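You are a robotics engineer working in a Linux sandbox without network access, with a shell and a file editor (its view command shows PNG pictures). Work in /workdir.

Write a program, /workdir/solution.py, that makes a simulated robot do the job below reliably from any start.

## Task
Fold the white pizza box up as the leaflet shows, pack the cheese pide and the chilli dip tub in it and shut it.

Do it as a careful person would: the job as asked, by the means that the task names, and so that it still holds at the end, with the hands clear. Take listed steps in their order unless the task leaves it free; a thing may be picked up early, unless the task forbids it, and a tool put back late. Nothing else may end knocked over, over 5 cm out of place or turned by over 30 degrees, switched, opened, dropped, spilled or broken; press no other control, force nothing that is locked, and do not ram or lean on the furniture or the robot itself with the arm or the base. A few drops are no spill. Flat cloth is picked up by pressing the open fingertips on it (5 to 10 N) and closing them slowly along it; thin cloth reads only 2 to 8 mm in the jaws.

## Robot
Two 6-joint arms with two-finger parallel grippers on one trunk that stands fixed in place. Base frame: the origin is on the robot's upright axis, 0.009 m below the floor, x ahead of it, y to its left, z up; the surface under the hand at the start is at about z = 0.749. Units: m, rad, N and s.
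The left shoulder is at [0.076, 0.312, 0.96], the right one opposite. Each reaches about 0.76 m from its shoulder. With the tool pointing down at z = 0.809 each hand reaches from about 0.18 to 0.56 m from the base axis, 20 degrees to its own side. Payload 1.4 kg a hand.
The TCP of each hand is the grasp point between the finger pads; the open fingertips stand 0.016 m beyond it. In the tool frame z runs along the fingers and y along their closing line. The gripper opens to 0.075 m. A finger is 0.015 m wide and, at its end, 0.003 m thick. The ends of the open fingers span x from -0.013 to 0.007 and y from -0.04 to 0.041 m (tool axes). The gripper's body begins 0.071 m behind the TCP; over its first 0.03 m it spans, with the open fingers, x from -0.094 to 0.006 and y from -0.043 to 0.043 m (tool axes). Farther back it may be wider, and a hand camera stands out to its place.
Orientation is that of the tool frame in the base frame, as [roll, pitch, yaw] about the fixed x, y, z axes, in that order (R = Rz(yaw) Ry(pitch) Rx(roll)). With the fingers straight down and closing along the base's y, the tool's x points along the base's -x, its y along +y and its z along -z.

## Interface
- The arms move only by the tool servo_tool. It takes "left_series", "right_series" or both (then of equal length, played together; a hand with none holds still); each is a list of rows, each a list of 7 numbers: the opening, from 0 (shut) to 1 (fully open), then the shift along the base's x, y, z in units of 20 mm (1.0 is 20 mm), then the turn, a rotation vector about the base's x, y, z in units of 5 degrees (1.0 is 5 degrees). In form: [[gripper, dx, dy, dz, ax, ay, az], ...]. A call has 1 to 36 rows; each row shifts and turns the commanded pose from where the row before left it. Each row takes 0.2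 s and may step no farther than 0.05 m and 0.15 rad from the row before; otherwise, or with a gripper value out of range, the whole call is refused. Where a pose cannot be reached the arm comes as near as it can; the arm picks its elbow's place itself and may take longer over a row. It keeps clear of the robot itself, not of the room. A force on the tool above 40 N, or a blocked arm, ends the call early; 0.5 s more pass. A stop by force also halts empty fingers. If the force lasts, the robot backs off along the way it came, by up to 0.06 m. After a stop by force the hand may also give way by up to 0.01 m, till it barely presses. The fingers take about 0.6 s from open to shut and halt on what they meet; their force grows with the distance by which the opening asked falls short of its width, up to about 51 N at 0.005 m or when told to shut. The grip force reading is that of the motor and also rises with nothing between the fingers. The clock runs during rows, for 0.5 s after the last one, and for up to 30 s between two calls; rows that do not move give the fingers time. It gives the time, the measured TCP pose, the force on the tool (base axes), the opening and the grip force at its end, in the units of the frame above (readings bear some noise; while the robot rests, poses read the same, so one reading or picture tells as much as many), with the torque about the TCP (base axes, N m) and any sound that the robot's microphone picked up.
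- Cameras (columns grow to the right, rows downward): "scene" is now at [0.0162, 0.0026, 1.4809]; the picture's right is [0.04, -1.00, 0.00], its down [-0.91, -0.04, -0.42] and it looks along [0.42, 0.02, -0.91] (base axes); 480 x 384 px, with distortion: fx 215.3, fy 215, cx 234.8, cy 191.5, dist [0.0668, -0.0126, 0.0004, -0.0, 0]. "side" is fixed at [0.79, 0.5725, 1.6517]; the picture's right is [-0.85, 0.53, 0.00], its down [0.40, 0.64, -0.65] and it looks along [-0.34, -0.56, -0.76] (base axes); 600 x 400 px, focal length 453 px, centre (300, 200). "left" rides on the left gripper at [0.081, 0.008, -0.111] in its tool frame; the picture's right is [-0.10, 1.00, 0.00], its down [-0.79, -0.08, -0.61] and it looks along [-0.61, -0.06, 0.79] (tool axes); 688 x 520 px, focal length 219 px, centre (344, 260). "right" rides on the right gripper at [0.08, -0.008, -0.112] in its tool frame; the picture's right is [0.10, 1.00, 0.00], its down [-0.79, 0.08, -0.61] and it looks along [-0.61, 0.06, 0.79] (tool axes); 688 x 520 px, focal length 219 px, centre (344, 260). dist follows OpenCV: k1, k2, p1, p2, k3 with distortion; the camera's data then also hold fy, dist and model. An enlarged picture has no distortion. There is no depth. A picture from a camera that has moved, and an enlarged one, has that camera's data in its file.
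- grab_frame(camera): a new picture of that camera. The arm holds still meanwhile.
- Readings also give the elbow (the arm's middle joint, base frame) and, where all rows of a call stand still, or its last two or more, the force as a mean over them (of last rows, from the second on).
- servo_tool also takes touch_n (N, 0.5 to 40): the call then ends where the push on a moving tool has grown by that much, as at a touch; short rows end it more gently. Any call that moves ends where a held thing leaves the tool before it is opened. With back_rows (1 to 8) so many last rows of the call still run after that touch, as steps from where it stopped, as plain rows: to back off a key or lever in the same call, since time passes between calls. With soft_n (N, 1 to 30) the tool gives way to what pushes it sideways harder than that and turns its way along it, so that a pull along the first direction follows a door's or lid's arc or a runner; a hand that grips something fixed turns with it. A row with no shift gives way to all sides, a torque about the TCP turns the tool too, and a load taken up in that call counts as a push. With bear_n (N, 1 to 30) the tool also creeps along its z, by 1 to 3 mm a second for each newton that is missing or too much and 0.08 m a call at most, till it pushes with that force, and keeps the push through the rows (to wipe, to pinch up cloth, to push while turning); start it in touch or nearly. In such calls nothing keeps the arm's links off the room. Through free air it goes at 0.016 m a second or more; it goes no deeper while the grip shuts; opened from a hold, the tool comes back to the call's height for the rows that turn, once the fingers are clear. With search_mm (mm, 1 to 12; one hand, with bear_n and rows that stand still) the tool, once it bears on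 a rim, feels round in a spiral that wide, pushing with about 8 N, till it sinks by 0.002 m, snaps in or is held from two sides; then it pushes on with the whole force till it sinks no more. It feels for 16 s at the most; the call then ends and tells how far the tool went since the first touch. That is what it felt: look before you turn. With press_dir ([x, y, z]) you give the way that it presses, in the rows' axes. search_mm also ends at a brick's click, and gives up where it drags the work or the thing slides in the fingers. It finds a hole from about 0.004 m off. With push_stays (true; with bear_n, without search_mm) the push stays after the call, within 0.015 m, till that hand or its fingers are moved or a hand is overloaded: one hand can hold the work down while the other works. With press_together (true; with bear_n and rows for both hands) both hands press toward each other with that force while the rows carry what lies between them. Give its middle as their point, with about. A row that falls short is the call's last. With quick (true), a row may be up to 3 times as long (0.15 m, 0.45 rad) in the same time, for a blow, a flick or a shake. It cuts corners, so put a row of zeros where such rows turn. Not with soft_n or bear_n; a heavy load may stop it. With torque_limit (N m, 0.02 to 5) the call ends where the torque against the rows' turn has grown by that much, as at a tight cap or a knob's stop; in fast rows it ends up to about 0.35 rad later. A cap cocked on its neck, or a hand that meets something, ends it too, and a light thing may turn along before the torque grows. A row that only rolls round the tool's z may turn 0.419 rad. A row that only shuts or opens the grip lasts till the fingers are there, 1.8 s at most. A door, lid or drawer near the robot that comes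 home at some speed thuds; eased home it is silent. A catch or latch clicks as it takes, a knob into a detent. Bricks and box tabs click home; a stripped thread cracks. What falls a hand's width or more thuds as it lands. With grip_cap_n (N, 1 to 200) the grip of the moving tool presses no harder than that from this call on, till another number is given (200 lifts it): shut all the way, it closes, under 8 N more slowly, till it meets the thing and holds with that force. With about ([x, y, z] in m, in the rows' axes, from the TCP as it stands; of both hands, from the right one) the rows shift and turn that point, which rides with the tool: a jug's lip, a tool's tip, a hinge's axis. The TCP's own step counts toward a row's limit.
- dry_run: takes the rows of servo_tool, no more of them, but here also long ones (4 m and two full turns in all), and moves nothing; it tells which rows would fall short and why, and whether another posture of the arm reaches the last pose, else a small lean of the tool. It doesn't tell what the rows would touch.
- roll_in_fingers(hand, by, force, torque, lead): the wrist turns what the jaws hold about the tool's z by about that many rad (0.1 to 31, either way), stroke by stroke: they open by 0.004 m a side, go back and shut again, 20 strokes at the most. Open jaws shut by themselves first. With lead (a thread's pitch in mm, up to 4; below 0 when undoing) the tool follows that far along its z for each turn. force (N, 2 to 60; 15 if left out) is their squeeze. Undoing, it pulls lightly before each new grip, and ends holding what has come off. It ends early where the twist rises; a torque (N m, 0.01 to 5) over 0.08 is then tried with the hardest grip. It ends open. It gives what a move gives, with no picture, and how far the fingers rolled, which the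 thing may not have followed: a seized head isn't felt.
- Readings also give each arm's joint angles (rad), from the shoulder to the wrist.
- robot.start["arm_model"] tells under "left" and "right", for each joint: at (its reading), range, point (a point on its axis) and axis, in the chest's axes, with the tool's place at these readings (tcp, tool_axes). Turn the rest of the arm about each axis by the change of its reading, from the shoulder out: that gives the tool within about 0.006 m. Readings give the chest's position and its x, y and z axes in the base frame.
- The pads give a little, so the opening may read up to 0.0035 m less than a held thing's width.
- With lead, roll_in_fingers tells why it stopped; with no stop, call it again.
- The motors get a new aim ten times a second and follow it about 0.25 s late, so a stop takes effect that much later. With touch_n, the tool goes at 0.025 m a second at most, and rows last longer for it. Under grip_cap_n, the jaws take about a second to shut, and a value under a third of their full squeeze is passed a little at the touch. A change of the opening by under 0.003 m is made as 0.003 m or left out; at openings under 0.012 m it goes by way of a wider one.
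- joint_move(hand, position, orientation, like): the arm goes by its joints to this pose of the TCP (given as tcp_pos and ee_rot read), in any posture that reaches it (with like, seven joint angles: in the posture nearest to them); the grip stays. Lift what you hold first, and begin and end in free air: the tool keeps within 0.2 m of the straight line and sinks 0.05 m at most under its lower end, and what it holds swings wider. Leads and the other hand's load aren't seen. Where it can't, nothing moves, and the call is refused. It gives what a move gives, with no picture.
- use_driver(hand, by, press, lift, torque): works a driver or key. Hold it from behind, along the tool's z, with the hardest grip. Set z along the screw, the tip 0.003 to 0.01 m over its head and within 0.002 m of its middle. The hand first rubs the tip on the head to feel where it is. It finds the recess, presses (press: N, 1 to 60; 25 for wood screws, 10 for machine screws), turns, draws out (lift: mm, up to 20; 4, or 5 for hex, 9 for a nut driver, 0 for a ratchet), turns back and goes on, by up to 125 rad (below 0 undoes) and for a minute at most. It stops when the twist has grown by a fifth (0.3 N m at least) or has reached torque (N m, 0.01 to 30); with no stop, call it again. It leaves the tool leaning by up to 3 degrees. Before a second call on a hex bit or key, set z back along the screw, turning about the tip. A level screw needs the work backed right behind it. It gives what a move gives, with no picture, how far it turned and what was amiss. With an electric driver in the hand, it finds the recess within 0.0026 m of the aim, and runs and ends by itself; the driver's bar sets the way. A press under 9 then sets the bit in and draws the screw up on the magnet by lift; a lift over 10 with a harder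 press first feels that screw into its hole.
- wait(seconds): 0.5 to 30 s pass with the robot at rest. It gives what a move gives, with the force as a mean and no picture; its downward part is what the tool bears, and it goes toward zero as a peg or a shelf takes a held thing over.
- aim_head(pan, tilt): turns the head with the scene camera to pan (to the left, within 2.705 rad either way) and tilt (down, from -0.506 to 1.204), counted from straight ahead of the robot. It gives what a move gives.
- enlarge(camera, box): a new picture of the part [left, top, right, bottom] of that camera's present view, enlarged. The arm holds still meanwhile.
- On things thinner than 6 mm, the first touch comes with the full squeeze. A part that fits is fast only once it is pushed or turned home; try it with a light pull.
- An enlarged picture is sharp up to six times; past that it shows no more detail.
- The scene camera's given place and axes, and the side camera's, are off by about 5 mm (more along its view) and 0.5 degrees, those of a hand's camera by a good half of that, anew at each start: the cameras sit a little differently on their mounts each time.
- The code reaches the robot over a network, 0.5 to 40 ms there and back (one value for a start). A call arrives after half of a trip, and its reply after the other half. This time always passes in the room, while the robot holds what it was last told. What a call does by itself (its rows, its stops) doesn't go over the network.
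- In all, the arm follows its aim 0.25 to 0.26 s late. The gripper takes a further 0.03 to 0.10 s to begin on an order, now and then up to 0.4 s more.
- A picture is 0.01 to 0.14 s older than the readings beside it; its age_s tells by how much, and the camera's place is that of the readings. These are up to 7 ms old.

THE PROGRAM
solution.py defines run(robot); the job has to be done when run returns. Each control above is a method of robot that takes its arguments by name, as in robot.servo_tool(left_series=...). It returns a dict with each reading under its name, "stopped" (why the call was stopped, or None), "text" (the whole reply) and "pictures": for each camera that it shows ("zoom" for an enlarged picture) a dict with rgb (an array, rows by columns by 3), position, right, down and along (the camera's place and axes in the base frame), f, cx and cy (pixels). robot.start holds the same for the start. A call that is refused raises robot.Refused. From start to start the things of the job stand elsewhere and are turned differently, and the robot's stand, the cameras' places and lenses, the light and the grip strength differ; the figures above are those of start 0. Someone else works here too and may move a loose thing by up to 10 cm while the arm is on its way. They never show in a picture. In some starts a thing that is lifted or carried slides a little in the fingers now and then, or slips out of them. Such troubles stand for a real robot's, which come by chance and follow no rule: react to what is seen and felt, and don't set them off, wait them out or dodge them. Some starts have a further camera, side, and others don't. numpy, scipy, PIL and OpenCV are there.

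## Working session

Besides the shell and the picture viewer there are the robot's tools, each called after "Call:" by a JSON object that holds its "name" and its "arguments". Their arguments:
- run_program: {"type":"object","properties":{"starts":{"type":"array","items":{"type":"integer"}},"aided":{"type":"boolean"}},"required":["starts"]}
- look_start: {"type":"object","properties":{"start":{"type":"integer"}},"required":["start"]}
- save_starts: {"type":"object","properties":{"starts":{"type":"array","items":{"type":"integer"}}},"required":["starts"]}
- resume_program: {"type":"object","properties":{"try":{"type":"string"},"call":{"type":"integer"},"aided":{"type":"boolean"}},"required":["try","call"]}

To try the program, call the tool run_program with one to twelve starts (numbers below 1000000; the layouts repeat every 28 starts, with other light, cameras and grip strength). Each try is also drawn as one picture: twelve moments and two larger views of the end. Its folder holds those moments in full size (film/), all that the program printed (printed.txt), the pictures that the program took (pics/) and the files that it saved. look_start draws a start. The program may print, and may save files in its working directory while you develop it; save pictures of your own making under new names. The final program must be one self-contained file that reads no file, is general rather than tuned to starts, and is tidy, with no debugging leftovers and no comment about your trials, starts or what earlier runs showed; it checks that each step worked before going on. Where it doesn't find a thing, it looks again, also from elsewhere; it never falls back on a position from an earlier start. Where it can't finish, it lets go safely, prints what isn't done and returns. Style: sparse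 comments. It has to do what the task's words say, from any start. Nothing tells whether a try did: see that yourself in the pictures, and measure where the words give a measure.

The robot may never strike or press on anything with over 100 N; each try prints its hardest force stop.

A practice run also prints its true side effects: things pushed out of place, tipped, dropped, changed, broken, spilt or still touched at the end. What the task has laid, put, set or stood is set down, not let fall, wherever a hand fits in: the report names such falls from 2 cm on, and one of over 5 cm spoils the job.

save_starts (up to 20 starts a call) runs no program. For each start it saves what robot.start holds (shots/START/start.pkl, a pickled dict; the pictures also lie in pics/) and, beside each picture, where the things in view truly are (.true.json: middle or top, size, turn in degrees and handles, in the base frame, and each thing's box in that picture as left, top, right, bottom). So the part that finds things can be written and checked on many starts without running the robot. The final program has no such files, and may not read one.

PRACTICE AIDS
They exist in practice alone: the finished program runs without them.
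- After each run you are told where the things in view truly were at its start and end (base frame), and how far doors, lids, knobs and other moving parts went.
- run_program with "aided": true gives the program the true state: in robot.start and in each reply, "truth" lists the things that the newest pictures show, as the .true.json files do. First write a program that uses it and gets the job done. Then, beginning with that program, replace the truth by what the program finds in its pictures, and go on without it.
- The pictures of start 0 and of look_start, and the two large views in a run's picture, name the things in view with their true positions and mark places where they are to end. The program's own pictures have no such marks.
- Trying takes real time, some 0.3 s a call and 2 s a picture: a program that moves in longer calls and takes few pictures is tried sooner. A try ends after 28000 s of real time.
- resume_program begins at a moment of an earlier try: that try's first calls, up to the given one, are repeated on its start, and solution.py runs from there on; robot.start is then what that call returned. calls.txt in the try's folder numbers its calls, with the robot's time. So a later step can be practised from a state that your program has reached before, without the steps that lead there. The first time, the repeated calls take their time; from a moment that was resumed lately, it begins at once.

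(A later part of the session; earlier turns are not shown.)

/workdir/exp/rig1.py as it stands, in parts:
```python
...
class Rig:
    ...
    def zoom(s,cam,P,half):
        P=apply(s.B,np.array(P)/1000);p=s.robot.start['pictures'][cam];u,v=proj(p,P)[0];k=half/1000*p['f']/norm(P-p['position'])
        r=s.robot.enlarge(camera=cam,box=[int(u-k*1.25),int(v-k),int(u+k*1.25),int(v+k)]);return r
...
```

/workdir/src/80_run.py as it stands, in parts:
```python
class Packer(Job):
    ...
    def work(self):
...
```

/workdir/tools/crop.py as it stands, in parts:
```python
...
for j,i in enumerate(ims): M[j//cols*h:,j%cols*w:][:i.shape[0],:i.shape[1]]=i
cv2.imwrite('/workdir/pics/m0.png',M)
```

Call:
{"name": "run_program", "arguments": {"starts": [211,212,213,214,215,216,217,218,219,220,221,222]}}

```text
start 211: the program ran to its end; ended at 1066 s after 468 calls; force stops 0; side effects: none; picture: runs/085_start211/film.png
truly, at the start (base frame, m): white pizza box middle [0.379, -0.096, 0.75], turned -96.0 degrees; cheese pide middle [0.403, 0.286, 0.765], turned -130.0 degrees; white pizza box inside top [0.381, -0.096, 0.751], turned -96.0 degrees; chilli dip tub middle [0.488, -0.338, 0.764], turned 66.0 degrees; white pizza box left front ear middle [0.297, 0.057, 0.75], turned to -0.0 degrees (shut 90.0, open 0.0); white pizza box left side middle [0.394, 0.048, 0.75], turned to 0.0 degrees (shut 90.0, open 0.0); white pizza box left back ear middle [0.487, 0.038, 0.75], turned to 0.0 degrees (shut 90.0, open 0.0); white pizza box front wall middle [0.286, -0.087, 0.75], turned to -0.0 degrees (shut 90.0, open 0.0); pide board middle [0.403, 0.286, 0.751], turned 142.0 degrees; white pizza box wall top middle [0.26, -0.084, 0.75], turned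 to -0.0 degrees (shut 90.0, open 0.0); white pizza box inner wall middle [0.235, -0.081, 0.75], turned to -0.0 degrees (shut 90.0, open 0.0); white pizza box back wall middle [0.473, -0.105, 0.75], turned to -0.0 degrees (shut 90.0, open 0.0); white pizza box left lid wing middle [0.578, 0.019, 0.75], turned to 0.0 degrees (shut 90.0, open 0.0); white pizza box lid middle [0.562, -0.114, 0.75], turned to -0.0 degrees (shut 90.0, open 0.0); white pizza box right side middle [0.365, -0.239, 0.75], turned to 0.0 degrees (shut 90.0, open 0.0); white pizza box right front ear middle [0.269, -0.23, 0.75], turned to -0.0 degrees (shut 90.0, open 0.0)
truly, at the end (base frame, m): white pizza box middle [0.38, 0.004, 0.75], turned -93.0 degrees; cheese pide middle [0.377, 0.012, 0.762], turned 82.0 degrees; white pizza box inside top [0.381, 0.004, 0.751], turned -93.0 degrees; chilli dip tub middle [0.41, -0.07, 0.767], turned 64.0 degrees; pide board middle [0.403, 0.286, 0.751], turned 142.0 degrees
truly, parts that move: white pizza box left front ear turns from 90 (shut) to 0 (open) degrees: -0 at the start, -27.9 to 162.5 on the way, 89.6 at the end; white pizza box left side turns from 90 (shut) to 0 (open) degrees: 0 at the start, 0 to 146.5 on the way, 89.6 at the end; white pizza box left back ear turns from 90 (shut) to 0 (open) degrees: 0 at the start, -27.9 to 153.1 on the way, 90 at the end; white pizza box front wall turns from 90 (shut) to 0 (open) degrees: -0 at the start, -0 to 91.5 on the way, 89.3 at the end; white pizza box wall top turns from 90 (shut) to 0 (open) degrees: -0 at the start, -0 to 95.8 on the way, 88.5 at the end; white pizza box inner wall turns from 90 (shut) to 0 (open) degrees: -0 at the start, -0 to 108.9 on the way, 90.5 at the end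; white pizza box back wall turns from 90 (shut) to 0 (open) degrees: -0 at the start, -1 to 88.8 on the way, 88.8 at the end; white pizza box left lid wing turns from 90 (shut) to 0 (open) degrees: 0 at the start, 0 to 149.1 on the way, 88.7 at the end
Trouble (fold the left front ear): no way for the hand within reach
The box is folded, packed and shut.

start 212: the program ran to its end; ended at 1058 s after 474 calls; force stops 0; side effects: none; picture: runs/085_start212/film.png
truly, at the start (base frame, m): white pizza box middle [0.383, 0.071, 0.743], turned 105.0 degrees; cheese pide middle [0.424, 0.549, 0.759], turned -39.0 degrees; white pizza box inside top [0.381, 0.07, 0.745], turned 105.0 degrees; chilli dip tub middle [0.374, -0.157, 0.758], turned -125.0 degrees; pide board middle [0.424, 0.549, 0.745], turned -127.0 degrees; white pizza box left lid wing middle [0.237, -0.106, 0.743], turned to 0.0 degrees (shut 90.0, open 0.0); white pizza box left back ear middle [0.329, -0.092, 0.743], turned to 0.0 degrees (shut 90.0, open 0.0); white pizza box left side middle [0.42, -0.069, 0.743], turned to 0.0 degrees (shut 90.0, open 0.0); white pizza box right back ear middle [0.256, 0.186, 0.743], turned to 0.0 degrees (shut 90.0, open 0.0); white pizza box right side middle [0.346, 0.21, 0.743], turned to 0.0 degrees (shut 90.0, open 0.0); white pizza box right front ear middle [0.44, 0.235, 0.743], turned to 0.0 degrees (shut 90.0, open 0.0); white pizza box right lid wing middle [0.169, 0.153, 0.743], turned to 0.0 degrees (shut 90.0, open 0.0)
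truly, at the end (base frame, m): white pizza box middle [0.37, -0.006, 0.743], turned -96.0 degrees; cheese pide middle [0.362, 0.008, 0.756], turned -104.0 degrees; white pizza box inside top [0.372, -0.007, 0.745], turned -96.0 degrees; chilli dip tub middle [0.391, -0.077, 0.761], turned -140.0 degrees; pide board middle [0.424, 0.549, 0.745], turned -127.0 degrees
truly, parts that move: white pizza box left lid wing turns from 90 (shut) to 0 (open) degrees: 0 at the start, 0 to 145.9 on the way, 87.7 at the end; white pizza box left back ear turns from 90 (shut) to 0 (open) degrees: 0 at the start, -28.2 to 155.7 on the way, 90.5 at the end; white pizza box left side turns from 90 (shut) to 0 (open) degrees: 0 at the start, 0 to 146.7 on the way, 89.8 at the end; white pizza box right back ear turns from 90 (shut) to 0 (open) degrees: 0 at the start, -31.2 to 157.4 on the way, 89.4 at the end; white pizza box right side turns from 90 (shut) to 0 (open) degrees: 0 at the start, 0 to 147.3 on the way, 89.9 at the end; white pizza box right front ear turns from 90 (shut) to 0 (open) degrees: 0 at the start, -31.2 to 152.8 on the way, 89.6 at the end; white pizza box right lid wing turns from 90 (shut) to 0 (open) degrees: 0 at the start, 0 to 148.6 on the way, 88.1 at the end; white pizza box front wall turns from 90 (shut) to 0 (open) degrees: -0 at the start, -0 to 91.2 on the way, 89.3 at the end
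Trouble (pack the tub): the tub is not where it was seen
The box is folded, packed and shut.

start 213: the program ran to its end; ended at 937 s after 425 calls; force stops 0; side effects: none; picture: runs/085_start213/film.png
truly, at the start (base frame, m): white pizza box middle [0.427, -0.083, 0.748], turned -63.0 degrees; cheese pide middle [0.558, 0.336, 0.764], turned -56.0 degrees; white pizza box inside top [0.429, -0.082, 0.75], turned -63.0 degrees; chilli dip tub middle [0.545, -0.308, 0.763], turned 168.0 degrees; white pizza box right front ear middle [0.407, -0.255, 0.748], turned to -0.0 degrees (shut 90.0, open 0.0); pide board middle [0.558, 0.336, 0.75], turned -144.0 degrees; white pizza box inner wall middle [0.298, -0.149, 0.748], turned to 0.0 degrees (shut 90.0, open 0.0); white pizza box wall top middle [0.32, -0.138, 0.748], turned to -0.0 degrees (shut 90.0, open 0.0); white pizza box right side middle [0.493, -0.211, 0.748], turned to 0.0 degrees (shut 90.0, open 0.0); white pizza box front wall middle [0.343, -0.126, 0.748], turned to -0.0 degrees (shut 90.0, open 0.0)
truly, at the end (base frame, m): white pizza box middle [0.378, 0.002, 0.748], turned -92.0 degrees; cheese pide middle [0.376, 0.008, 0.761], turned -100.0 degrees; white pizza box inside top [0.38, 0.002, 0.75], turned -92.0 degrees; chilli dip tub middle [0.408, -0.069, 0.766], turned 166.0 degrees
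truly, parts that move: white pizza box right front ear turns from 90 (shut) to 0 (open) degrees: -0 at the start, -27.5 to 152.6 on the way, 89.6 at the end; white pizza box inner wall turns from 90 (shut) to 0 (open) degrees: 0 at the start, 0 to 110.1 on the way, 91.1 at the end; white pizza box wall top turns from 90 (shut) to 0 (open) degrees: -0 at the start, -0 to 97.9 on the way, 87.9 at the end; white pizza box right side turns from 90 (shut) to 0 (open) degrees: 0 at the start, 0 to 145.9 on the way, 90.4 at the end; white pizza box front wall turns from 90 (shut) to 0 (open) degrees: -0 at the start, -0 to 91.4 on the way, 89.3 at the end; white pizza box left side turns from 90 (shut) to 0 (open) degrees: 0 at the start, 0 to 145 on the way, 89.6 at the end; white pizza box left back ear turns from 90 (shut) to 0 (open) degrees: 0 at the start, -25 to 147.5 on the way, 86.5 at the end; white pizza box back wall turns from 90 (shut) to 0 (open) degrees: -0 at the start, -0.9 to 88.1 on the way, 88.1 at the end
The box is folded, packed and shut.

start 214: the program ran to its end; ended at 1008 s after 448 calls; force stops 0; side effects: none; picture: runs/085_start214/film.png
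truly, at the start (base frame, m): white pizza box middle [0.412, 0.117, 0.745], turned -95.0 degrees; cheese pide middle [0.512, 0.446, 0.761], turned 29.0 degrees; white pizza box inside top [0.413, 0.117, 0.747], turned -95.0 degrees; chilli dip tub middle [0.343, -0.12, 0.76], turned 70.0 degrees; white pizza box right front ear middle [0.303, -0.019, 0.745], turned to -0.0 degrees (shut 90.0, open 0.0); white pizza box right side middle [0.4, -0.027, 0.745], turned to 0.0 degrees (shut 90.0, open 0.0); white pizza box wall top middle [0.292, 0.127, 0.745], turned to -0.0 degrees (shut 90.0, open 0.0); white pizza box inner wall middle [0.267, 0.129, 0.745], turned to -0.0 degrees (shut 90.0, open 0.0); white pizza box front wall middle [0.318, 0.125, 0.745], turned to -0.0 degrees (shut 90.0, open 0.0); white pizza box right back ear middle [0.493, -0.034, 0.745], turned to 0.0 degrees (shut 90.0, open 0.0); white pizza box back wall middle [0.505, 0.109, 0.745], turned to -0.0 degrees (shut 90.0, open 0.0); white pizza box left front ear middle [0.327, 0.268, 0.745], turned to -0.0 degrees (shut 90.0, open 0.0); pide board middle [0.512, 0.446, 0.747], turned -59.0 degrees; white pizza box right lid wing middle [0.586, -0.032, 0.745], turned to 0.0 degrees (shut 90.0, open 0.0); white pizza box left side middle [0.423, 0.261, 0.745], turned to 0.0 degrees (shut 90.0, open 0.0); white pizza box lid middle [0.594, 0.102, 0.745], turned to -0.0 degrees (shut 90.0, open 0.0)
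truly, at the end (base frame, m): white pizza box middle [0.365, 0.007, 0.745], turned -93.0 degrees; cheese pide middle [0.363, 0.017, 0.758], turned -98.0 degrees; white pizza box inside top [0.367, 0.007, 0.747], turned -93.0 degrees; chilli dip tub middle [0.395, -0.068, 0.763], turned 72.0 degrees; pide board middle [0.513, 0.445, 0.747], turned -59.0 degrees
truly, parts that move: white pizza box right front ear turns from 90 (shut) to 0 (open) degrees: -0 at the start, -27.9 to 152.5 on the way, 89.6 at the end; white pizza box right side turns from 90 (shut) to 0 (open) degrees: 0 at the start, 0 to 146.6 on the way, 89.8 at the end; white pizza box wall top turns from 90 (shut) to 0 (open) degrees: -0 at the start, -0 to 98.7 on the way, 88.7 at the end; white pizza box inner wall turns from 90 (shut) to 0 (open) degrees: -0 at the start, -0 to 109.3 on the way, 90.4 at the end; white pizza box front wall turns from 90 (shut) to 0 (open) degrees: -0 at the start, -0 to 91.3 on the way, 89.3 at the end; white pizza box right back ear turns from 90 (shut) to 0 (open) degrees: 0 at the start, -27.9 to 153.8 on the way, 89.4 at the end; white pizza box back wall turns from 90 (shut) to 0 (open) degrees: -0 at the start, -0.8 to 90.5 on the way, 88.2 at the end; white pizza box left front ear turns from 90 (shut) to 0 (open) degrees: -0 at the start, -23.6 to 152.9 on the way, 89.6 at the end
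The box is folded, packed and shut.

start 215: the program ran to its end; ended at 966 s after 437 calls; force stops 0; side effects: none; picture: runs/085_start215/film.png
truly, at the start (base frame, m): white pizza box middle [0.42, 0.006, 0.747], turned -110.0 degrees; cheese pide middle [0.479, 0.305, 0.763], turned -33.0 degrees; white pizza box inside top [0.422, 0.005, 0.749], turned -110.0 degrees; chilli dip tub middle [0.444, -0.301, 0.762], turned -154.0 degrees; pide board middle [0.479, 0.305, 0.749], turned -121.0 degrees; white pizza box left front ear middle [0.377, 0.174, 0.747], turned to -0.0 degrees (shut 90.0, open 0.0); white pizza box right side middle [0.372, -0.13, 0.747], turned to 0.0 degrees (shut 90.0, open 0.0); white pizza box left side middle [0.469, 0.142, 0.747], turned to 0.0 degrees (shut 90.0, open 0.0); white pizza box right back ear middle [0.46, -0.161, 0.747], turned to 0.0 degrees (shut 90.0, open 0.0); white pizza box right front ear middle [0.281, -0.097, 0.747], turned to -0.0 degrees (shut 90.0, open 0.0)
truly, at the end (base frame, m): white pizza box middle [0.386, 0.007, 0.747], turned -93.0 degrees; cheese pide middle [0.385, 0.016, 0.76], turned -99.0 degrees; white pizza box inside top [0.388, 0.006, 0.749], turned -93.0 degrees; chilli dip tub middle [0.419, -0.066, 0.765], turned -154.0 degrees; pide board middle [0.479, 0.305, 0.749], turned -121.0 degrees
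truly, parts that move: white pizza box left front ear turns from 90 (shut) to 0 (open) degrees: -0 at the start, -21 to 152.5 on the way, 89.6 at the end; white pizza box right side turns from 90 (shut) to 0 (open) degrees: 0 at the start, 0 to 146.5 on the way, 90.5 at the end; white pizza box left side turns from 90 (shut) to 0 (open) degrees: 0 at the start, 0 to 143.6 on the way, 89.7 at the end; white pizza box right back ear turns from 90 (shut) to 0 (open) degrees: 0 at the start, -27.9 to 156 on the way, 89.4 at the end; white pizza box right front ear turns from 90 (shut) to 0 (open) degrees: -0 at the start, -27.9 to 152.7 on the way, 89.6 at the end; white pizza box front wall turns from 90 (shut) to 0 (open) degrees: -0 at the start, -0 to 91.5 on the way, 89.3 at the end; white pizza box wall top turns from 90 (shut) to 0 (open) degrees: -0 at the start, -0 to 97.8 on the way, 88.1 at the end; white pizza box inner wall turns from 90 (shut) to 0 (open) degrees: -0 at the start, -0 to 111.1 on the way, 90.9 at the end
The box is folded, packed and shut.

start 216: the program ran to its end; ended at 1019 s after 457 calls; force stops 0; side effects: none; picture: runs/085_start216/film.png
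truly, at the start (base frame, m): white pizza box middle [0.525, 0.017, 0.75], turned 71.0 degrees; cheese pide middle [0.669, 0.385, 0.766], turned 71.0 degrees; white pizza box inside top [0.523, 0.017, 0.752], turned 71.0 degrees; chilli dip tub middle [0.523, -0.296, 0.765], turned 176.0 degrees; white pizza box left lid wing middle [0.305, -0.048, 0.75], turned to 0.0 degrees (shut 90.0, open 0.0); white pizza box left back ear middle [0.389, -0.088, 0.75], turned to 0.0 degrees (shut 90.0, open 0.0); white pizza box left side middle [0.477, -0.119, 0.75], turned to 0.0 degrees (shut 90.0, open 0.0); white pizza box lid middle [0.352, 0.078, 0.75], turned to 0.0 degrees (shut 90.0, open 0.0); white pizza box back wall middle [0.436, 0.048, 0.75], turned to -0.0 degrees (shut 90.0, open 0.0); white pizza box lid flap middle [0.272, 0.106, 0.75], turned to 0.0 degrees (shut 90.0, open 0.0); white pizza box left front ear middle [0.568, -0.151, 0.75], turned to -0.0 degrees (shut 90.0, open 0.0); white pizza box right lid wing middle [0.394, 0.205, 0.75], turned to 0.0 degrees (shut 90.0, open 0.0); white pizza box front wall middle [0.614, -0.015, 0.75], turned to -0.0 degrees (shut 90.0, open 0.0); white pizza box wall top middle [0.638, -0.023, 0.75], turned to -0.0 degrees (shut 90.0, open 0.0); white pizza box right back ear middle [0.485, 0.184, 0.75], turned to 0.0 degrees (shut 90.0, open 0.0); white pizza box inner wall middle [0.662, -0.032, 0.75], turned to -0.0 degrees (shut 90.0, open 0.0)
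truly, at the end (base frame, m): white pizza box middle [0.379, -0.006, 0.75], turned -92.0 degrees; cheese pide middle [0.373, -0.003, 0.763], turned -98.0 degrees; white pizza box inside top [0.381, -0.006, 0.752], turned -92.0 degrees; chilli dip tub middle [0.412, -0.08, 0.768], turned 174.0 degrees
truly, parts that move: white pizza box left lid wing turns from 90 (shut) to 0 (open) degrees: 0 at the start, 0 to 148.3 on the way, 88 at the end; white pizza box left back ear turns from 90 (shut) to 0 (open) degrees: 0 at the start, -56.3 to 147.5 on the way, 86.5 at the end; white pizza box left side turns from 90 (shut) to 0 (open) degrees: 0 at the start, 0 to 154.2 on the way, 90 at the end; white pizza box lid turns from 90 (shut) to 0 (open) degrees: 0 at the start, -0.3 to 95.3 on the way, 95.3 at the end; white pizza box back wall turns from 90 (shut) to 0 (open) degrees: -0 at the start, -0.9 to 88.8 on the way, 87.6 at the end; white pizza box lid flap turns from 90 (shut) to 0 (open) degrees: 0 at the start, -13.6 to 127.5 on the way, 84.3 at the end; white pizza box left front ear turns from 90 (shut) to 0 (open) degrees: -0 at the start, -56.3 to 153.1 on the way, 89.6 at the end; white pizza box right lid wing turns from 90 (shut) to 0 (open) degrees: 0 at the start, 0 to 145.2 on the way, 87.7 at the end
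The box is folded, packed and shut.

start 217: the program ran to its end; ended at 939 s after 420 calls; force stops 0; side effects: none; picture: runs/085_start217/film.png
truly, at the start (base frame, m): white pizza box middle [0.422, -0.096, 0.747], turned -102.0 degrees; cheese pide middle [0.508, 0.236, 0.763], turned 167.0 degrees; white pizza box inside top [0.424, -0.097, 0.749], turned -102.0 degrees; chilli dip tub middle [0.372, -0.317, 0.762], turned -107.0 degrees; white pizza box right front ear middle [0.297, -0.216, 0.747], turned to -0.0 degrees (shut 90.0, open 0.0); white pizza box wall top middle [0.305, -0.07, 0.747], turned to -0.0 degrees (shut 90.0, open 0.0); white pizza box front wall middle [0.33, -0.076, 0.747], turned to -0.0 degrees (shut 90.0, open 0.0); white pizza box inner wall middle [0.28, -0.065, 0.747], turned to -0.0 degrees (shut 90.0, open 0.0); white pizza box right side middle [0.391, -0.237, 0.747], turned to 0.0 degrees (shut 90.0, open 0.0); white pizza box right back ear middle [0.483, -0.257, 0.747], turned to 0.0 degrees (shut 90.0, open 0.0); white pizza box back wall middle [0.514, -0.117, 0.747], turned to -0.0 degrees (shut 90.0, open 0.0); white pizza box left front ear middle [0.359, 0.065, 0.747], turned to -0.0 degrees (shut 90.0, open 0.0); white pizza box left side middle [0.453, 0.044, 0.747], turned to 0.0 degrees (shut 90.0, open 0.0); pide board middle [0.508, 0.236, 0.749], turned 79.0 degrees; white pizza box right lid wing middle [0.575, -0.267, 0.747], turned to 0.0 degrees (shut 90.0, open 0.0); white pizza box left back ear middle [0.545, 0.024, 0.747], turned to 0.0 degrees (shut 90.0, open 0.0)
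truly, at the end (base frame, m): white pizza box middle [0.379, 0.002, 0.747], turned -92.0 degrees; cheese pide middle [0.374, 0.01, 0.76], turned 82.0 degrees; white pizza box inside top [0.38, 0.001, 0.749], turned -92.0 degrees; chilli dip tub middle [0.408, -0.069, 0.765], turned -109.0 degrees
truly, parts that move: white pizza box right front ear turns from 90 (shut) to 0 (open) degrees: -0 at the start, -28.8 to 152.3 on the way, 89.6 at the end; white pizza box wall top turns from 90 (shut) to 0 (open) degrees: -0 at the start, -0 to 95.2 on the way, 85.5 at the end; white pizza box front wall turns from 90 (shut) to 0 (open) degrees: -0 at the start, -0 to 91.4 on the way, 89.4 at the end; white pizza box inner wall turns from 90 (shut) to 0 (open) degrees: -0 at the start, -0 to 109.4 on the way, 93.5 at the end; white pizza box right side turns from 90 (shut) to 0 (open) degrees: 0 at the start, 0 to 146.8 on the way, 89.6 at the end; white pizza box right back ear turns from 90 (shut) to 0 (open) degrees: 0 at the start, -28.7 to 155.4 on the way, 89.4 at the end; white pizza box back wall turns from 90 (shut) to 0 (open) degrees: -0 at the start, -0.8 to 90.5 on the way, 88 at the end; white pizza box left front ear turns from 90 (shut) to 0 (open) degrees: -0 at the start, -25.4 to 153.2 on the way, 89.6 at the end
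The box is folded, packed and shut.

start 218: the program ran to its end; ended at 999 s after 444 calls; force stops 0; side effects: none; picture: runs/085_start218/film.png
truly, at the start (base frame, m): white pizza box middle [0.436, -0.026, 0.746], turned -110.0 degrees; cheese pide middle [0.458, 0.376, 0.762], turned -125.0 degrees; white pizza box inside top [0.438, -0.027, 0.748], turned -110.0 degrees; chilli dip tub middle [0.398, -0.252, 0.761], turned -40.0 degrees; white pizza box left front ear middle [0.393, 0.142, 0.746], turned to -0.0 degrees (shut 90.0, open 0.0); white pizza box inner wall middle [0.299, 0.022, 0.746], turned to -0.0 degrees (shut 90.0, open 0.0); white pizza box wall top middle [0.323, 0.014, 0.746], turned to -0.0 degrees (shut 90.0, open 0.0); white pizza box front wall middle [0.347, 0.005, 0.746], turned to -0.0 degrees (shut 90.0, open 0.0); white pizza box left side middle [0.484, 0.11, 0.746], turned to 0.0 degrees (shut 90.0, open 0.0); white pizza box right front ear middle [0.297, -0.13, 0.746], turned to -0.0 degrees (shut 90.0, open 0.0); white pizza box left back ear middle [0.573, 0.078, 0.746], turned to 0.0 degrees (shut 90.0, open 0.0); pide board middle [0.458, 0.376, 0.748], turned 147.0 degrees; white pizza box back wall middle [0.525, -0.058, 0.746], turned to -0.0 degrees (shut 90.0, open 0.0); white pizza box right side middle [0.388, -0.162, 0.746], turned to 0.0 degrees (shut 90.0, open 0.0); white pizza box left lid wing middle [0.656, 0.038, 0.746], turned to 0.0 degrees (shut 90.0, open 0.0); white pizza box right back ear middle [0.476, -0.193, 0.746], turned to 0.0 degrees (shut 90.0, open 0.0)
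truly, at the end (base frame, m): white pizza box middle [0.376, 0.006, 0.746], turned -91.0 degrees; cheese pide middle [0.375, 0.016, 0.759], turned 83.0 degrees; white pizza box inside top [0.378, 0.006, 0.748], turned -91.0 degrees; chilli dip tub middle [0.409, -0.064, 0.764], turned -41.0 degrees; pide board middle [0.458, 0.376, 0.748], turned 147.0 degrees
truly, parts that move: white pizza box left front ear turns from 90 (shut) to 0 (open) degrees: -0 at the start, -29.1 to 153.4 on the way, 89.6 at the end; white pizza box inner wall turns from 90 (shut) to 0 (open) degrees: -0 at the start, -0 to 109.6 on the way, 91 at the end; white pizza box wall top turns from 90 (shut) to 0 (open) degrees: -0 at the start, -0 to 96.9 on the way, 88.1 at the end; white pizza box front wall turns from 90 (shut) to 0 (open) degrees: -0 at the start, -0 to 91.2 on the way, 89.3 at the end; white pizza box left side turns from 90 (shut) to 0 (open) degrees: 0 at the start, 0 to 146.8 on the way, 89.5 at the end; white pizza box right front ear turns from 90 (shut) to 0 (open) degrees: -0 at the start, -27.9 to 152.8 on the way, 89.6 at the end; white pizza box left back ear turns from 90 (shut) to 0 (open) degrees: 0 at the start, -29 to 152.7 on the way, 89.9 at the end; white pizza box back wall turns from 90 (shut) to 0 (open) degrees: -0 at the start, -0.9 to 90.5 on the way, 89.6 at the end
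The box is folded, packed and shut.

start 219: the program ran to its end; ended at 951 s after 420 calls; force stops 0; side effects: none; picture: runs/085_start219/film.png
truly, at the start (base frame, m): white pizza box middle [0.399, 0.067, 0.746], turned -77.0 degrees; cheese pide middle [0.49, 0.376, 0.762], turned -150.0 degrees; white pizza box inside top [0.401, 0.068, 0.748], turned -77.0 degrees; chilli dip tub middle [0.292, -0.165, 0.761], turned 27.0 degrees; white pizza box inner wall middle [0.258, 0.034, 0.746], turned to -0.0 degrees (shut 90.0, open 0.0); white pizza box right front ear middle [0.339, -0.095, 0.746], turned to -0.0 degrees (shut 90.0, open 0.0); white pizza box wall top middle [0.283, 0.039, 0.746], turned to -0.0 degrees (shut 90.0, open 0.0); white pizza box front wall middle [0.308, 0.045, 0.746], turned to -0.0 degrees (shut 90.0, open 0.0); white pizza box right side middle [0.433, -0.073, 0.746], turned to 0.0 degrees (shut 90.0, open 0.0); white pizza box left front ear middle [0.272, 0.185, 0.746], turned to -0.0 degrees (shut 90.0, open 0.0); white pizza box right back ear middle [0.524, -0.051, 0.746], turned to 0.0 degrees (shut 90.0, open 0.0); white pizza box back wall middle [0.491, 0.089, 0.746], turned to -0.0 degrees (shut 90.0, open 0.0); white pizza box left side middle [0.366, 0.208, 0.746], turned to 0.0 degrees (shut 90.0, open 0.0); pide board middle [0.49, 0.376, 0.748], turned 122.0 degrees; white pizza box left back ear middle [0.457, 0.229, 0.746], turned to 0.0 degrees (shut 90.0, open 0.0); white pizza box right lid wing middle [0.612, -0.019, 0.746], turned to 0.0 degrees (shut 90.0, open 0.0)
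truly, at the end (base frame, m): white pizza box middle [0.376, 0.005, 0.746], turned -91.0 degrees; cheese pide middle [0.374, 0.011, 0.759], turned 84.0 degrees; white pizza box inside top [0.378, 0.005, 0.748], turned -91.0 degrees; chilli dip tub middle [0.41, -0.065, 0.764], turned -34.0 degrees; pide board middle [0.49, 0.376, 0.748], turned 122.0 degrees
truly, parts that move: white pizza box inner wall turns from 90 (shut) to 0 (open) degrees: -0 at the start, -0 to 109.7 on the way, 93.2 at the end; white pizza box right front ear turns from 90 (shut) to 0 (open) degrees: -0 at the start, -27.9 to 152.4 on the way, 89.6 at the end; white pizza box wall top turns from 90 (shut) to 0 (open) degrees: -0 at the start, -0 to 96.4 on the way, 85.8 at the end; white pizza box front wall turns from 90 (shut) to 0 (open) degrees: -0 at the start, -0 to 91.3 on the way, 89.4 at the end; white pizza box right side turns from 90 (shut) to 0 (open) degrees: 0 at the start, 0 to 146.4 on the way, 89.8 at the end; white pizza box left front ear turns from 90 (shut) to 0 (open) degrees: -0 at the start, -27.9 to 152.6 on the way, 89.6 at the end; white pizza box right back ear turns from 90 (shut) to 0 (open) degrees: 0 at the start, -27.9 to 154.1 on the way, 89.4 at the end; white pizza box back wall turns from 90 (shut) to 0 (open) degrees: -0 at the start, -0.9 to 90.1 on the way, 89.2 at the end
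The box is folded, packed and shut.

start 220: the program ran to its end; ended at 1036 s after 462 calls; force stops 0; side effects: none; picture: runs/085_start220/film.png
truly, at the start (base frame, m): white pizza box middle [0.441, 0.001, 0.742], turned -113.0 degrees; cheese pide middle [0.455, 0.398, 0.758], turned 172.0 degrees; white pizza box inside top [0.442, 0.001, 0.744], turned -113.0 degrees; chilli dip tub middle [0.36, -0.221, 0.757], turned -122.0 degrees; white pizza box right front ear middle [0.295, -0.093, 0.742], turned to -0.0 degrees (shut 90.0, open 0.0); white pizza box left front ear middle [0.408, 0.172, 0.742], turned to -0.0 degrees (shut 90.0, open 0.0); white pizza box right side middle [0.384, -0.131, 0.742], turned to 0.0 degrees (shut 90.0, open 0.0); white pizza box left side middle [0.497, 0.134, 0.742], turned to 0.0 degrees (shut 90.0, open 0.0); white pizza box wall top middle [0.33, 0.048, 0.742], turned to -0.0 degrees (shut 90.0, open 0.0); white pizza box inner wall middle [0.307, 0.058, 0.742], turned to -0.0 degrees (shut 90.0, open 0.0); white pizza box front wall middle [0.354, 0.038, 0.742], turned to -0.0 degrees (shut 90.0, open 0.0); white pizza box right back ear middle [0.471, -0.168, 0.742], turned to 0.0 degrees (shut 90.0, open 0.0); white pizza box left back ear middle [0.583, 0.097, 0.742], turned to 0.0 degrees (shut 90.0, open 0.0); pide board middle [0.455, 0.398, 0.744], turned 84.0 degrees; white pizza box back wall middle [0.528, -0.036, 0.742], turned to -0.0 degrees (shut 90.0, open 0.0); white pizza box right lid wing middle [0.56, -0.195, 0.742], turned to 0.0 degrees (shut 90.0, open 0.0)
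truly, at the end (base frame, m): white pizza box middle [0.364, 0.004, 0.742], turned -90.0 degrees; cheese pide middle [0.356, 0.012, 0.755], turned 82.0 degrees; white pizza box inside top [0.366, 0.004, 0.744], turned -90.0 degrees; chilli dip tub middle [0.391, -0.068, 0.76], turned -103.0 degrees; pide board middle [0.455, 0.398, 0.744], turned 84.0 degrees
truly, parts that move: white pizza box right front ear turns from 90 (shut) to 0 (open) degrees: -0 at the start, -70.5 to 157.8 on the way, 89.6 at the end; white pizza box left front ear turns from 90 (shut) to 0 (open) degrees: -0 at the start, -28.1 to 152.6 on the way, 89.6 at the end; white pizza box right side turns from 90 (shut) to 0 (open) degrees: 0 at the start, 0 to 158.2 on the way, 89.9 at the end; white pizza box left side turns from 90 (shut) to 0 (open) degrees: 0 at the start, 0 to 146.6 on the way, 89.7 at the end; white pizza box wall top turns from 90 (shut) to 0 (open) degrees: -0 at the start, -0 to 98.2 on the way, 86.6 at the end; white pizza box inner wall turns from 90 (shut) to 0 (open) degrees: -0 at the start, -0 to 108.6 on the way, 92.5 at the end; white pizza box front wall turns from 90 (shut) to 0 (open) degrees: -0 at the start, -0 to 91.4 on the way, 89.3 at the end; white pizza box right back ear turns from 90 (shut) to 0 (open) degrees: 0 at the start, -70.5 to 156.6 on the way, 89.4 at the end
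The box is folded, packed and shut.

start 221: the program ran to its end; ended at 1028 s after 458 calls; force stops 0; side effects: none; picture: runs/085_start221/film.png
truly, at the start (base frame, m): white pizza box middle [0.47, -0.112, 0.742], turned -96.0 degrees; cheese pide middle [0.39, 0.215, 0.757], turned -36.0 degrees; white pizza box inside top [0.471, -0.112, 0.743], turned -96.0 degrees; chilli dip tub middle [0.371, -0.325, 0.756], turned -95.0 degrees; white pizza box right front ear middle [0.359, -0.246, 0.742], turned to -0.0 degrees (shut 90.0, open 0.0); white pizza box left front ear middle [0.388, 0.041, 0.742], turned to -0.0 degrees (shut 90.0, open 0.0); white pizza box right side middle [0.455, -0.256, 0.742], turned to 0.0 degrees (shut 90.0, open 0.0); pide board middle [0.39, 0.215, 0.743], turned -124.0 degrees; white pizza box wall top middle [0.35, -0.1, 0.742], turned to -0.0 degrees (shut 90.0, open 0.0); white pizza box front wall middle [0.376, -0.103, 0.742], turned to -0.0 degrees (shut 90.0, open 0.0); white pizza box inner wall middle [0.325, -0.097, 0.742], turned to 0.0 degrees (shut 90.0, open 0.0); white pizza box left side middle [0.484, 0.031, 0.742], turned to 0.0 degrees (shut 90.0, open 0.0); white pizza box right back ear middle [0.548, -0.265, 0.742], turned to 0.0 degrees (shut 90.0, open 0.0); white pizza box back wall middle [0.563, -0.122, 0.742], turned to -0.0 degrees (shut 90.0, open 0.0); white pizza box left back ear middle [0.578, 0.021, 0.742], turned to 0.0 degrees (shut 90.0, open 0.0); white pizza box right lid wing middle [0.641, -0.265, 0.742], turned to 0.0 degrees (shut 90.0, open 0.0)
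truly, at the end (base frame, m): white pizza box middle [0.375, -0.043, 0.742], turned -93.0 degrees; cheese pide middle [0.372, -0.034, 0.754], turned -100.0 degrees; white pizza box inside top [0.376, -0.043, 0.743], turned -93.0 degrees; chilli dip tub middle [0.403, -0.113, 0.759], turned -69.0 degrees; pide board middle [0.391, 0.215, 0.743], turned -124.0 degrees; white pizza box right side middle [0.367, -0.165, 0.765], turned to 90.1 degrees (shut 90.0, open 0.0); white pizza box right lid wing middle [0.372, -0.161, 0.768], turned to 88.4 degrees (shut 90.0, open 0.0)
truly, parts that move: white pizza box right front ear turns from 90 (shut) to 0 (open) degrees: -0 at the start, -27.7 to 158.1 on the way, 89.6 at the end; white pizza box left front ear turns from 90 (shut) to 0 (open) degrees: -0 at the start, -27.4 to 153.2 on the way, 89.6 at the end; white pizza box right side turns from 90 (shut) to 0 (open) degrees: 0 at the start, 0 to 146 on the way, 90.1 at the end; white pizza box wall top turns from 90 (shut) to 0 (open) degrees: -0 at the start, -0 to 97.8 on the way, 88 at the end; white pizza box front wall turns from 90 (shut) to 0 (open) degrees: -0 at the start, -0 to 91.5 on the way, 89.3 at the end; white pizza box inner wall turns from 90 (shut) to 0 (open) degrees: 0 at the start, 0 to 110.1 on the way, 91.1 at the end; white pizza box left side turns from 90 (shut) to 0 (open) degrees: 0 at the start, 0 to 145.9 on the way, 89.6 at the end; white pizza box right back ear turns from 90 (shut) to 0 (open) degrees: 0 at the start, -27.7 to 155.5 on the way, 89.4 at the end
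The box is folded, packed and shut.

start 222: the program ran to its end; ended at 957 s after 433 calls; force stops 0; side effects: none; picture: runs/085_start222/film.png
truly, at the start (base frame, m): white pizza box middle [0.44, 0.039, 0.745], turned -67.0 degrees; cheese pide middle [0.572, 0.343, 0.76], turned -163.0 degrees; white pizza box inside top [0.441, 0.04, 0.746], turned -67.0 degrees; chilli dip tub middle [0.458, -0.224, 0.759], turned 105.0 degrees; white pizza box inner wall middle [0.306, -0.018, 0.745], turned to -0.0 degrees (shut 90.0, open 0.0); white pizza box wall top middle [0.329, -0.008, 0.745], turned to -0.0 degrees (shut 90.0, open 0.0); white pizza box front wall middle [0.353, 0.002, 0.745], turned to -0.0 degrees (shut 90.0, open 0.0); white pizza box right front ear middle [0.407, -0.131, 0.745], turned to -0.0 degrees (shut 90.0, open 0.0); white pizza box left front ear middle [0.294, 0.134, 0.745], turned to -0.0 degrees (shut 90.0, open 0.0); white pizza box right side middle [0.496, -0.093, 0.745], turned to 0.0 degrees (shut 90.0, open 0.0); white pizza box left side middle [0.383, 0.172, 0.745], turned to 0.0 degrees (shut 90.0, open 0.0); white pizza box back wall middle [0.526, 0.077, 0.745], turned to -0.0 degrees (shut 90.0, open 0.0); white pizza box right back ear middle [0.582, -0.056, 0.745], turned to 0.0 degrees (shut 90.0, open 0.0); white pizza box left back ear middle [0.469, 0.209, 0.745], turned to 0.0 degrees (shut 90.0, open 0.0); pide board middle [0.572, 0.343, 0.746], turned 109.0 degrees
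truly, at the end (base frame, m): white pizza box middle [0.372, 0.007, 0.745], turned -92.0 degrees; cheese pide middle [0.37, 0.017, 0.757], turned 82.0 degrees; white pizza box inside top [0.374, 0.007, 0.746], turned -92.0 degrees; chilli dip tub middle [0.402, -0.066, 0.762], turned 102.0 degrees
truly, parts that move: white pizza box inner wall turns from 90 (shut) to 0 (open) degrees: -0 at the start, -0 to 110 on the way, 91 at the end; white pizza box wall top turns from 90 (shut) to 0 (open) degrees: -0 at the start, -0 to 98 on the way, 88.1 at the end; white pizza box front wall turns from 90 (shut) to 0 (open) degrees: -0 at the start, -0 to 91.3 on the way, 89.3 at the end; white pizza box right front ear turns from 90 (shut) to 0 (open) degrees: -0 at the start, -21.6 to 152.8 on the way, 89.6 at the end; white pizza box left front ear turns from 90 (shut) to 0 (open) degrees: -0 at the start, -29.8 to 153.2 on the way, 89.6 at the end; white pizza box right side turns from 90 (shut) to 0 (open) degrees: 0 at the start, 0 to 143.7 on the way, 89.7 at the end; white pizza box left side turns from 90 (shut) to 0 (open) degrees: 0 at the start, 0 to 147 on the way, 89.6 at the end; white pizza box back wall turns from 90 (shut) to 0 (open) degrees: -0 at the start, -0.9 to 90 on the way, 88.8 at the end
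The box is folded, packed and shut.
```

```bash
cd /workdir && cat > tools/ends.py <<'E'
import sys,glob,cv2,numpy as np
ims=[]
for d in sorted(glob.glob(f'/workdir/runs/{sys.argv[1]}_start*')):
    im=cv2.imread(sorted(glob.glob(d+'/pics/*zoom.png'))[-1]);h,w=im.shape[:2]
    im=cv2.resize(im[int(h*.4):int(h*.95),int(w*.17):int(w*.83)],(420,280));cv2.putText(im,d.split('start')[1],(4,18),0,.6,(0,255,255),2);ims.append(im)
while len(ims)%3: ims.append(0*ims[0])
cv2.imwrite('/workdir/pics/m0.png',np.vstack([np.hstack(ims[i:i+3]) for i in range(0,len(ims),3)]))
E
python3 tools/ends.py 085; for d in runs/085_start*; do echo -n "$(basename $d) $(grep -ci click $d/calls.txt); "; done; head -3 runs/085_start211/calls.txt
```

```text
085_start211 0; 085_start212 0; 085_start213 0; 085_start214 0; 085_start215 0; 085_start216 0; 085_start217 0; 085_start218 0; 085_start219 0; 085_start220 0; 085_start221 0; 085_start222 0; 1 5.9 s servo_tool
2 6.9 s aim_head
3 6.9 s grab_frame
```

View /workdir/pics/m0.png

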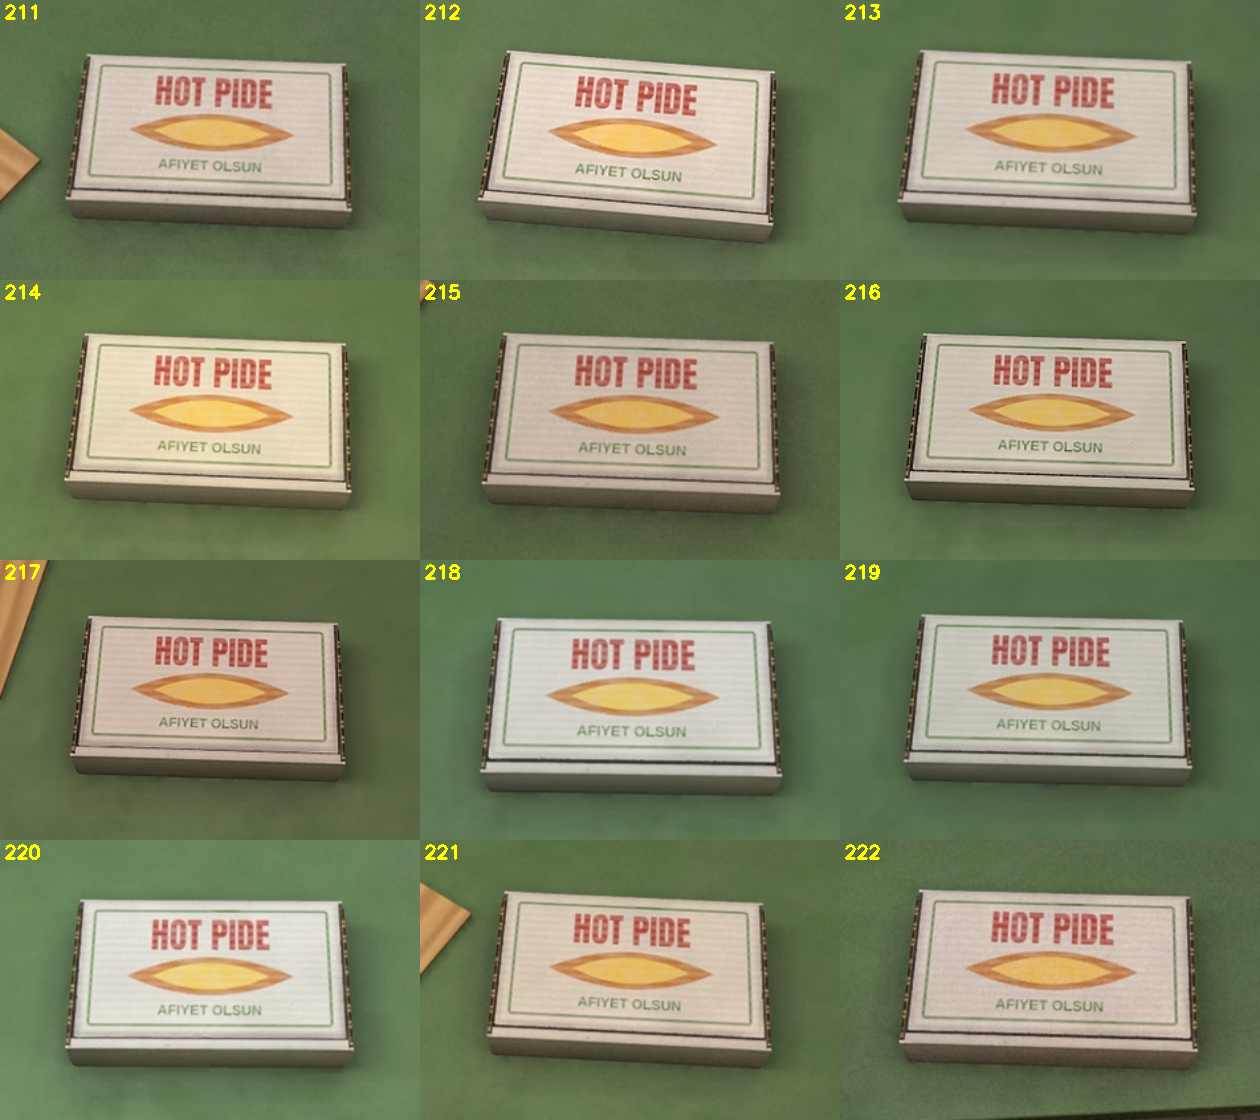

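```bash
cd /workdir && for d in runs/084_start* runs/083_start*; do echo -n "$(grep -o 'heard.*' $d/log.txt | grep -o click | wc -l) "; done; echo; grep -h -o 'heard.*' runs/084_start*/log.txt runs/083_start*/log.txt | sed 's/[0-9.]\+/N/g' | sort | uniq -c | cut -c1-160; ls runs/085_start212/pics/*.png | tail -22 | xargs -n1 basename | tr '\n' ' '; echo; ls runs/085_start211/pics/*.png | sed -n 36,66p | xargs -n1 basename | tr '\n' ' '
```

```text
2 2 2 2 2 2 2 2 2 2 2 2 2 2 2 2 0 2 2 2 2 2 2 2 
     23 heard: click, click
465_zoom.png 466_zoom.png 467_scene.png 468_zoom.png 471_left.png 480_zoom.png 481_scene.png 482_zoom.png 483_zoom.png 484_scene.png 485_zoom.png 488_right.png 492_zoom.png 493_zoom.png 494_scene.png 495_zoom.png 498_right.png 507_zoom.png 508_scene.png 509_zoom.png 512_left.png 525_zoom.png 
108_zoom.png 112_right.png 155_zoom.png 159_left.png 199_zoom.png 203_right.png 213_zoom.png 218_right.png 228_zoom.png 232_right.png 242_zoom.png 245_right.png 256_zoom.png 260_zoom.png 265_left.png 275_zoom.png 279_left.png 289_zoom.png 292_left.png 302_zoom.png 305_left.png 315_zoom.png 318_right.png 327_zoom.png 330_left.png 369_zoom.png 372_right.png 381_zoom.png 382_scene.png 383_zoom.png 386_left.png 
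```

```bash
cd /workdir && P=runs/085_start212/pics; Q=runs/085_start211/pics; python3 - <<E
import cv2,numpy as np
f=['$P/484_scene.png','$P/488_right.png','$P/494_scene.png','$Q/256_zoom.png','$Q/260_zoom.png','$Q/275_zoom.png']
ims=[cv2.resize(cv2.imread(x),(480,384)) for x in f]
for i,x in zip(ims,f): cv2.putText(i,x[9:].replace('/pics',''),(4,18),0,.5,(0,255,255),1)
cv2.imwrite('pics/m0.png',np.vstack([np.hstack(ims[:3]),np.hstack(ims[3:])]))
E
```

```text
(no output)
```

View /workdir/pics/m0.png

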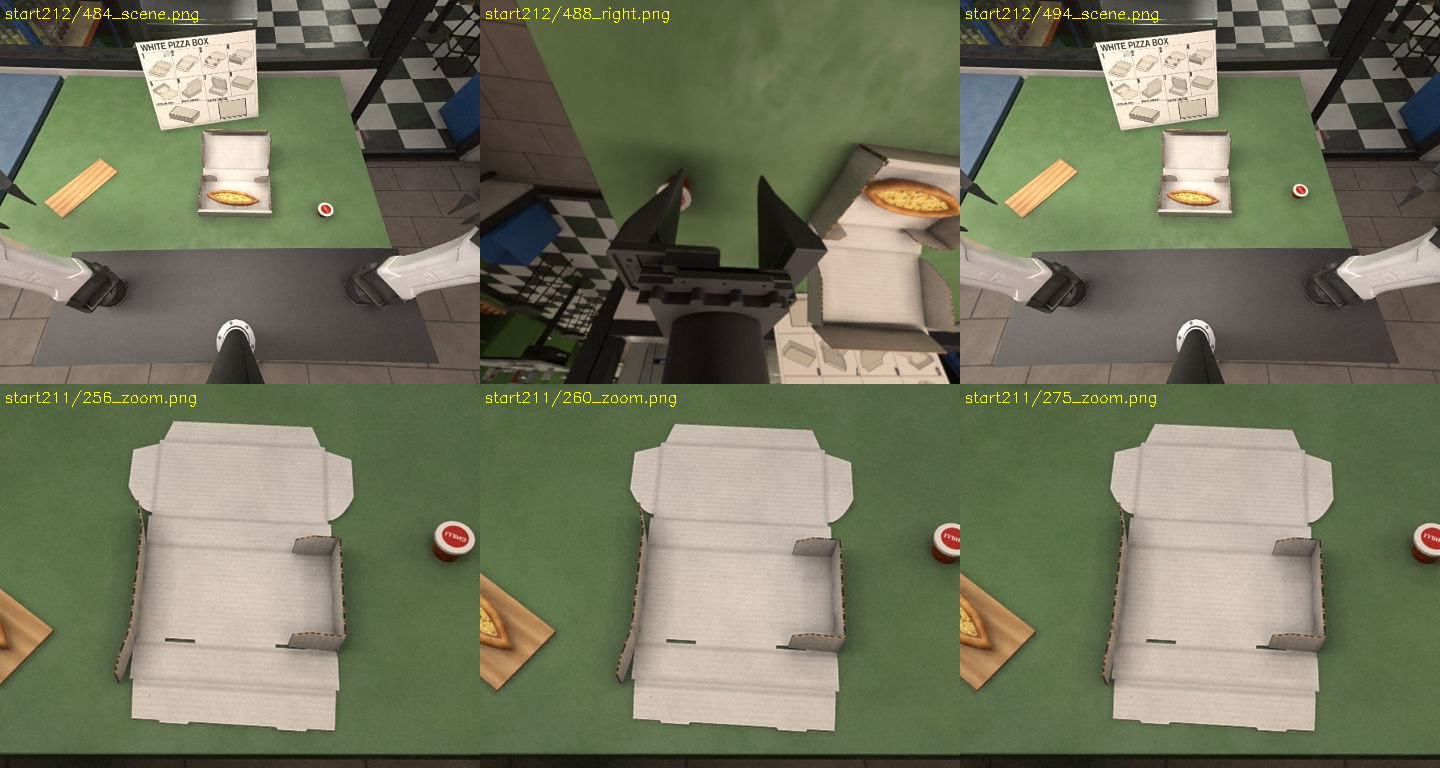

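```bash
cd /workdir && cp -r src old/src_085 && tools/build <<'E'
FROM='083_start37/cp140'
def script(job,resumed): job.work()
E
```

```text
(no output)
```

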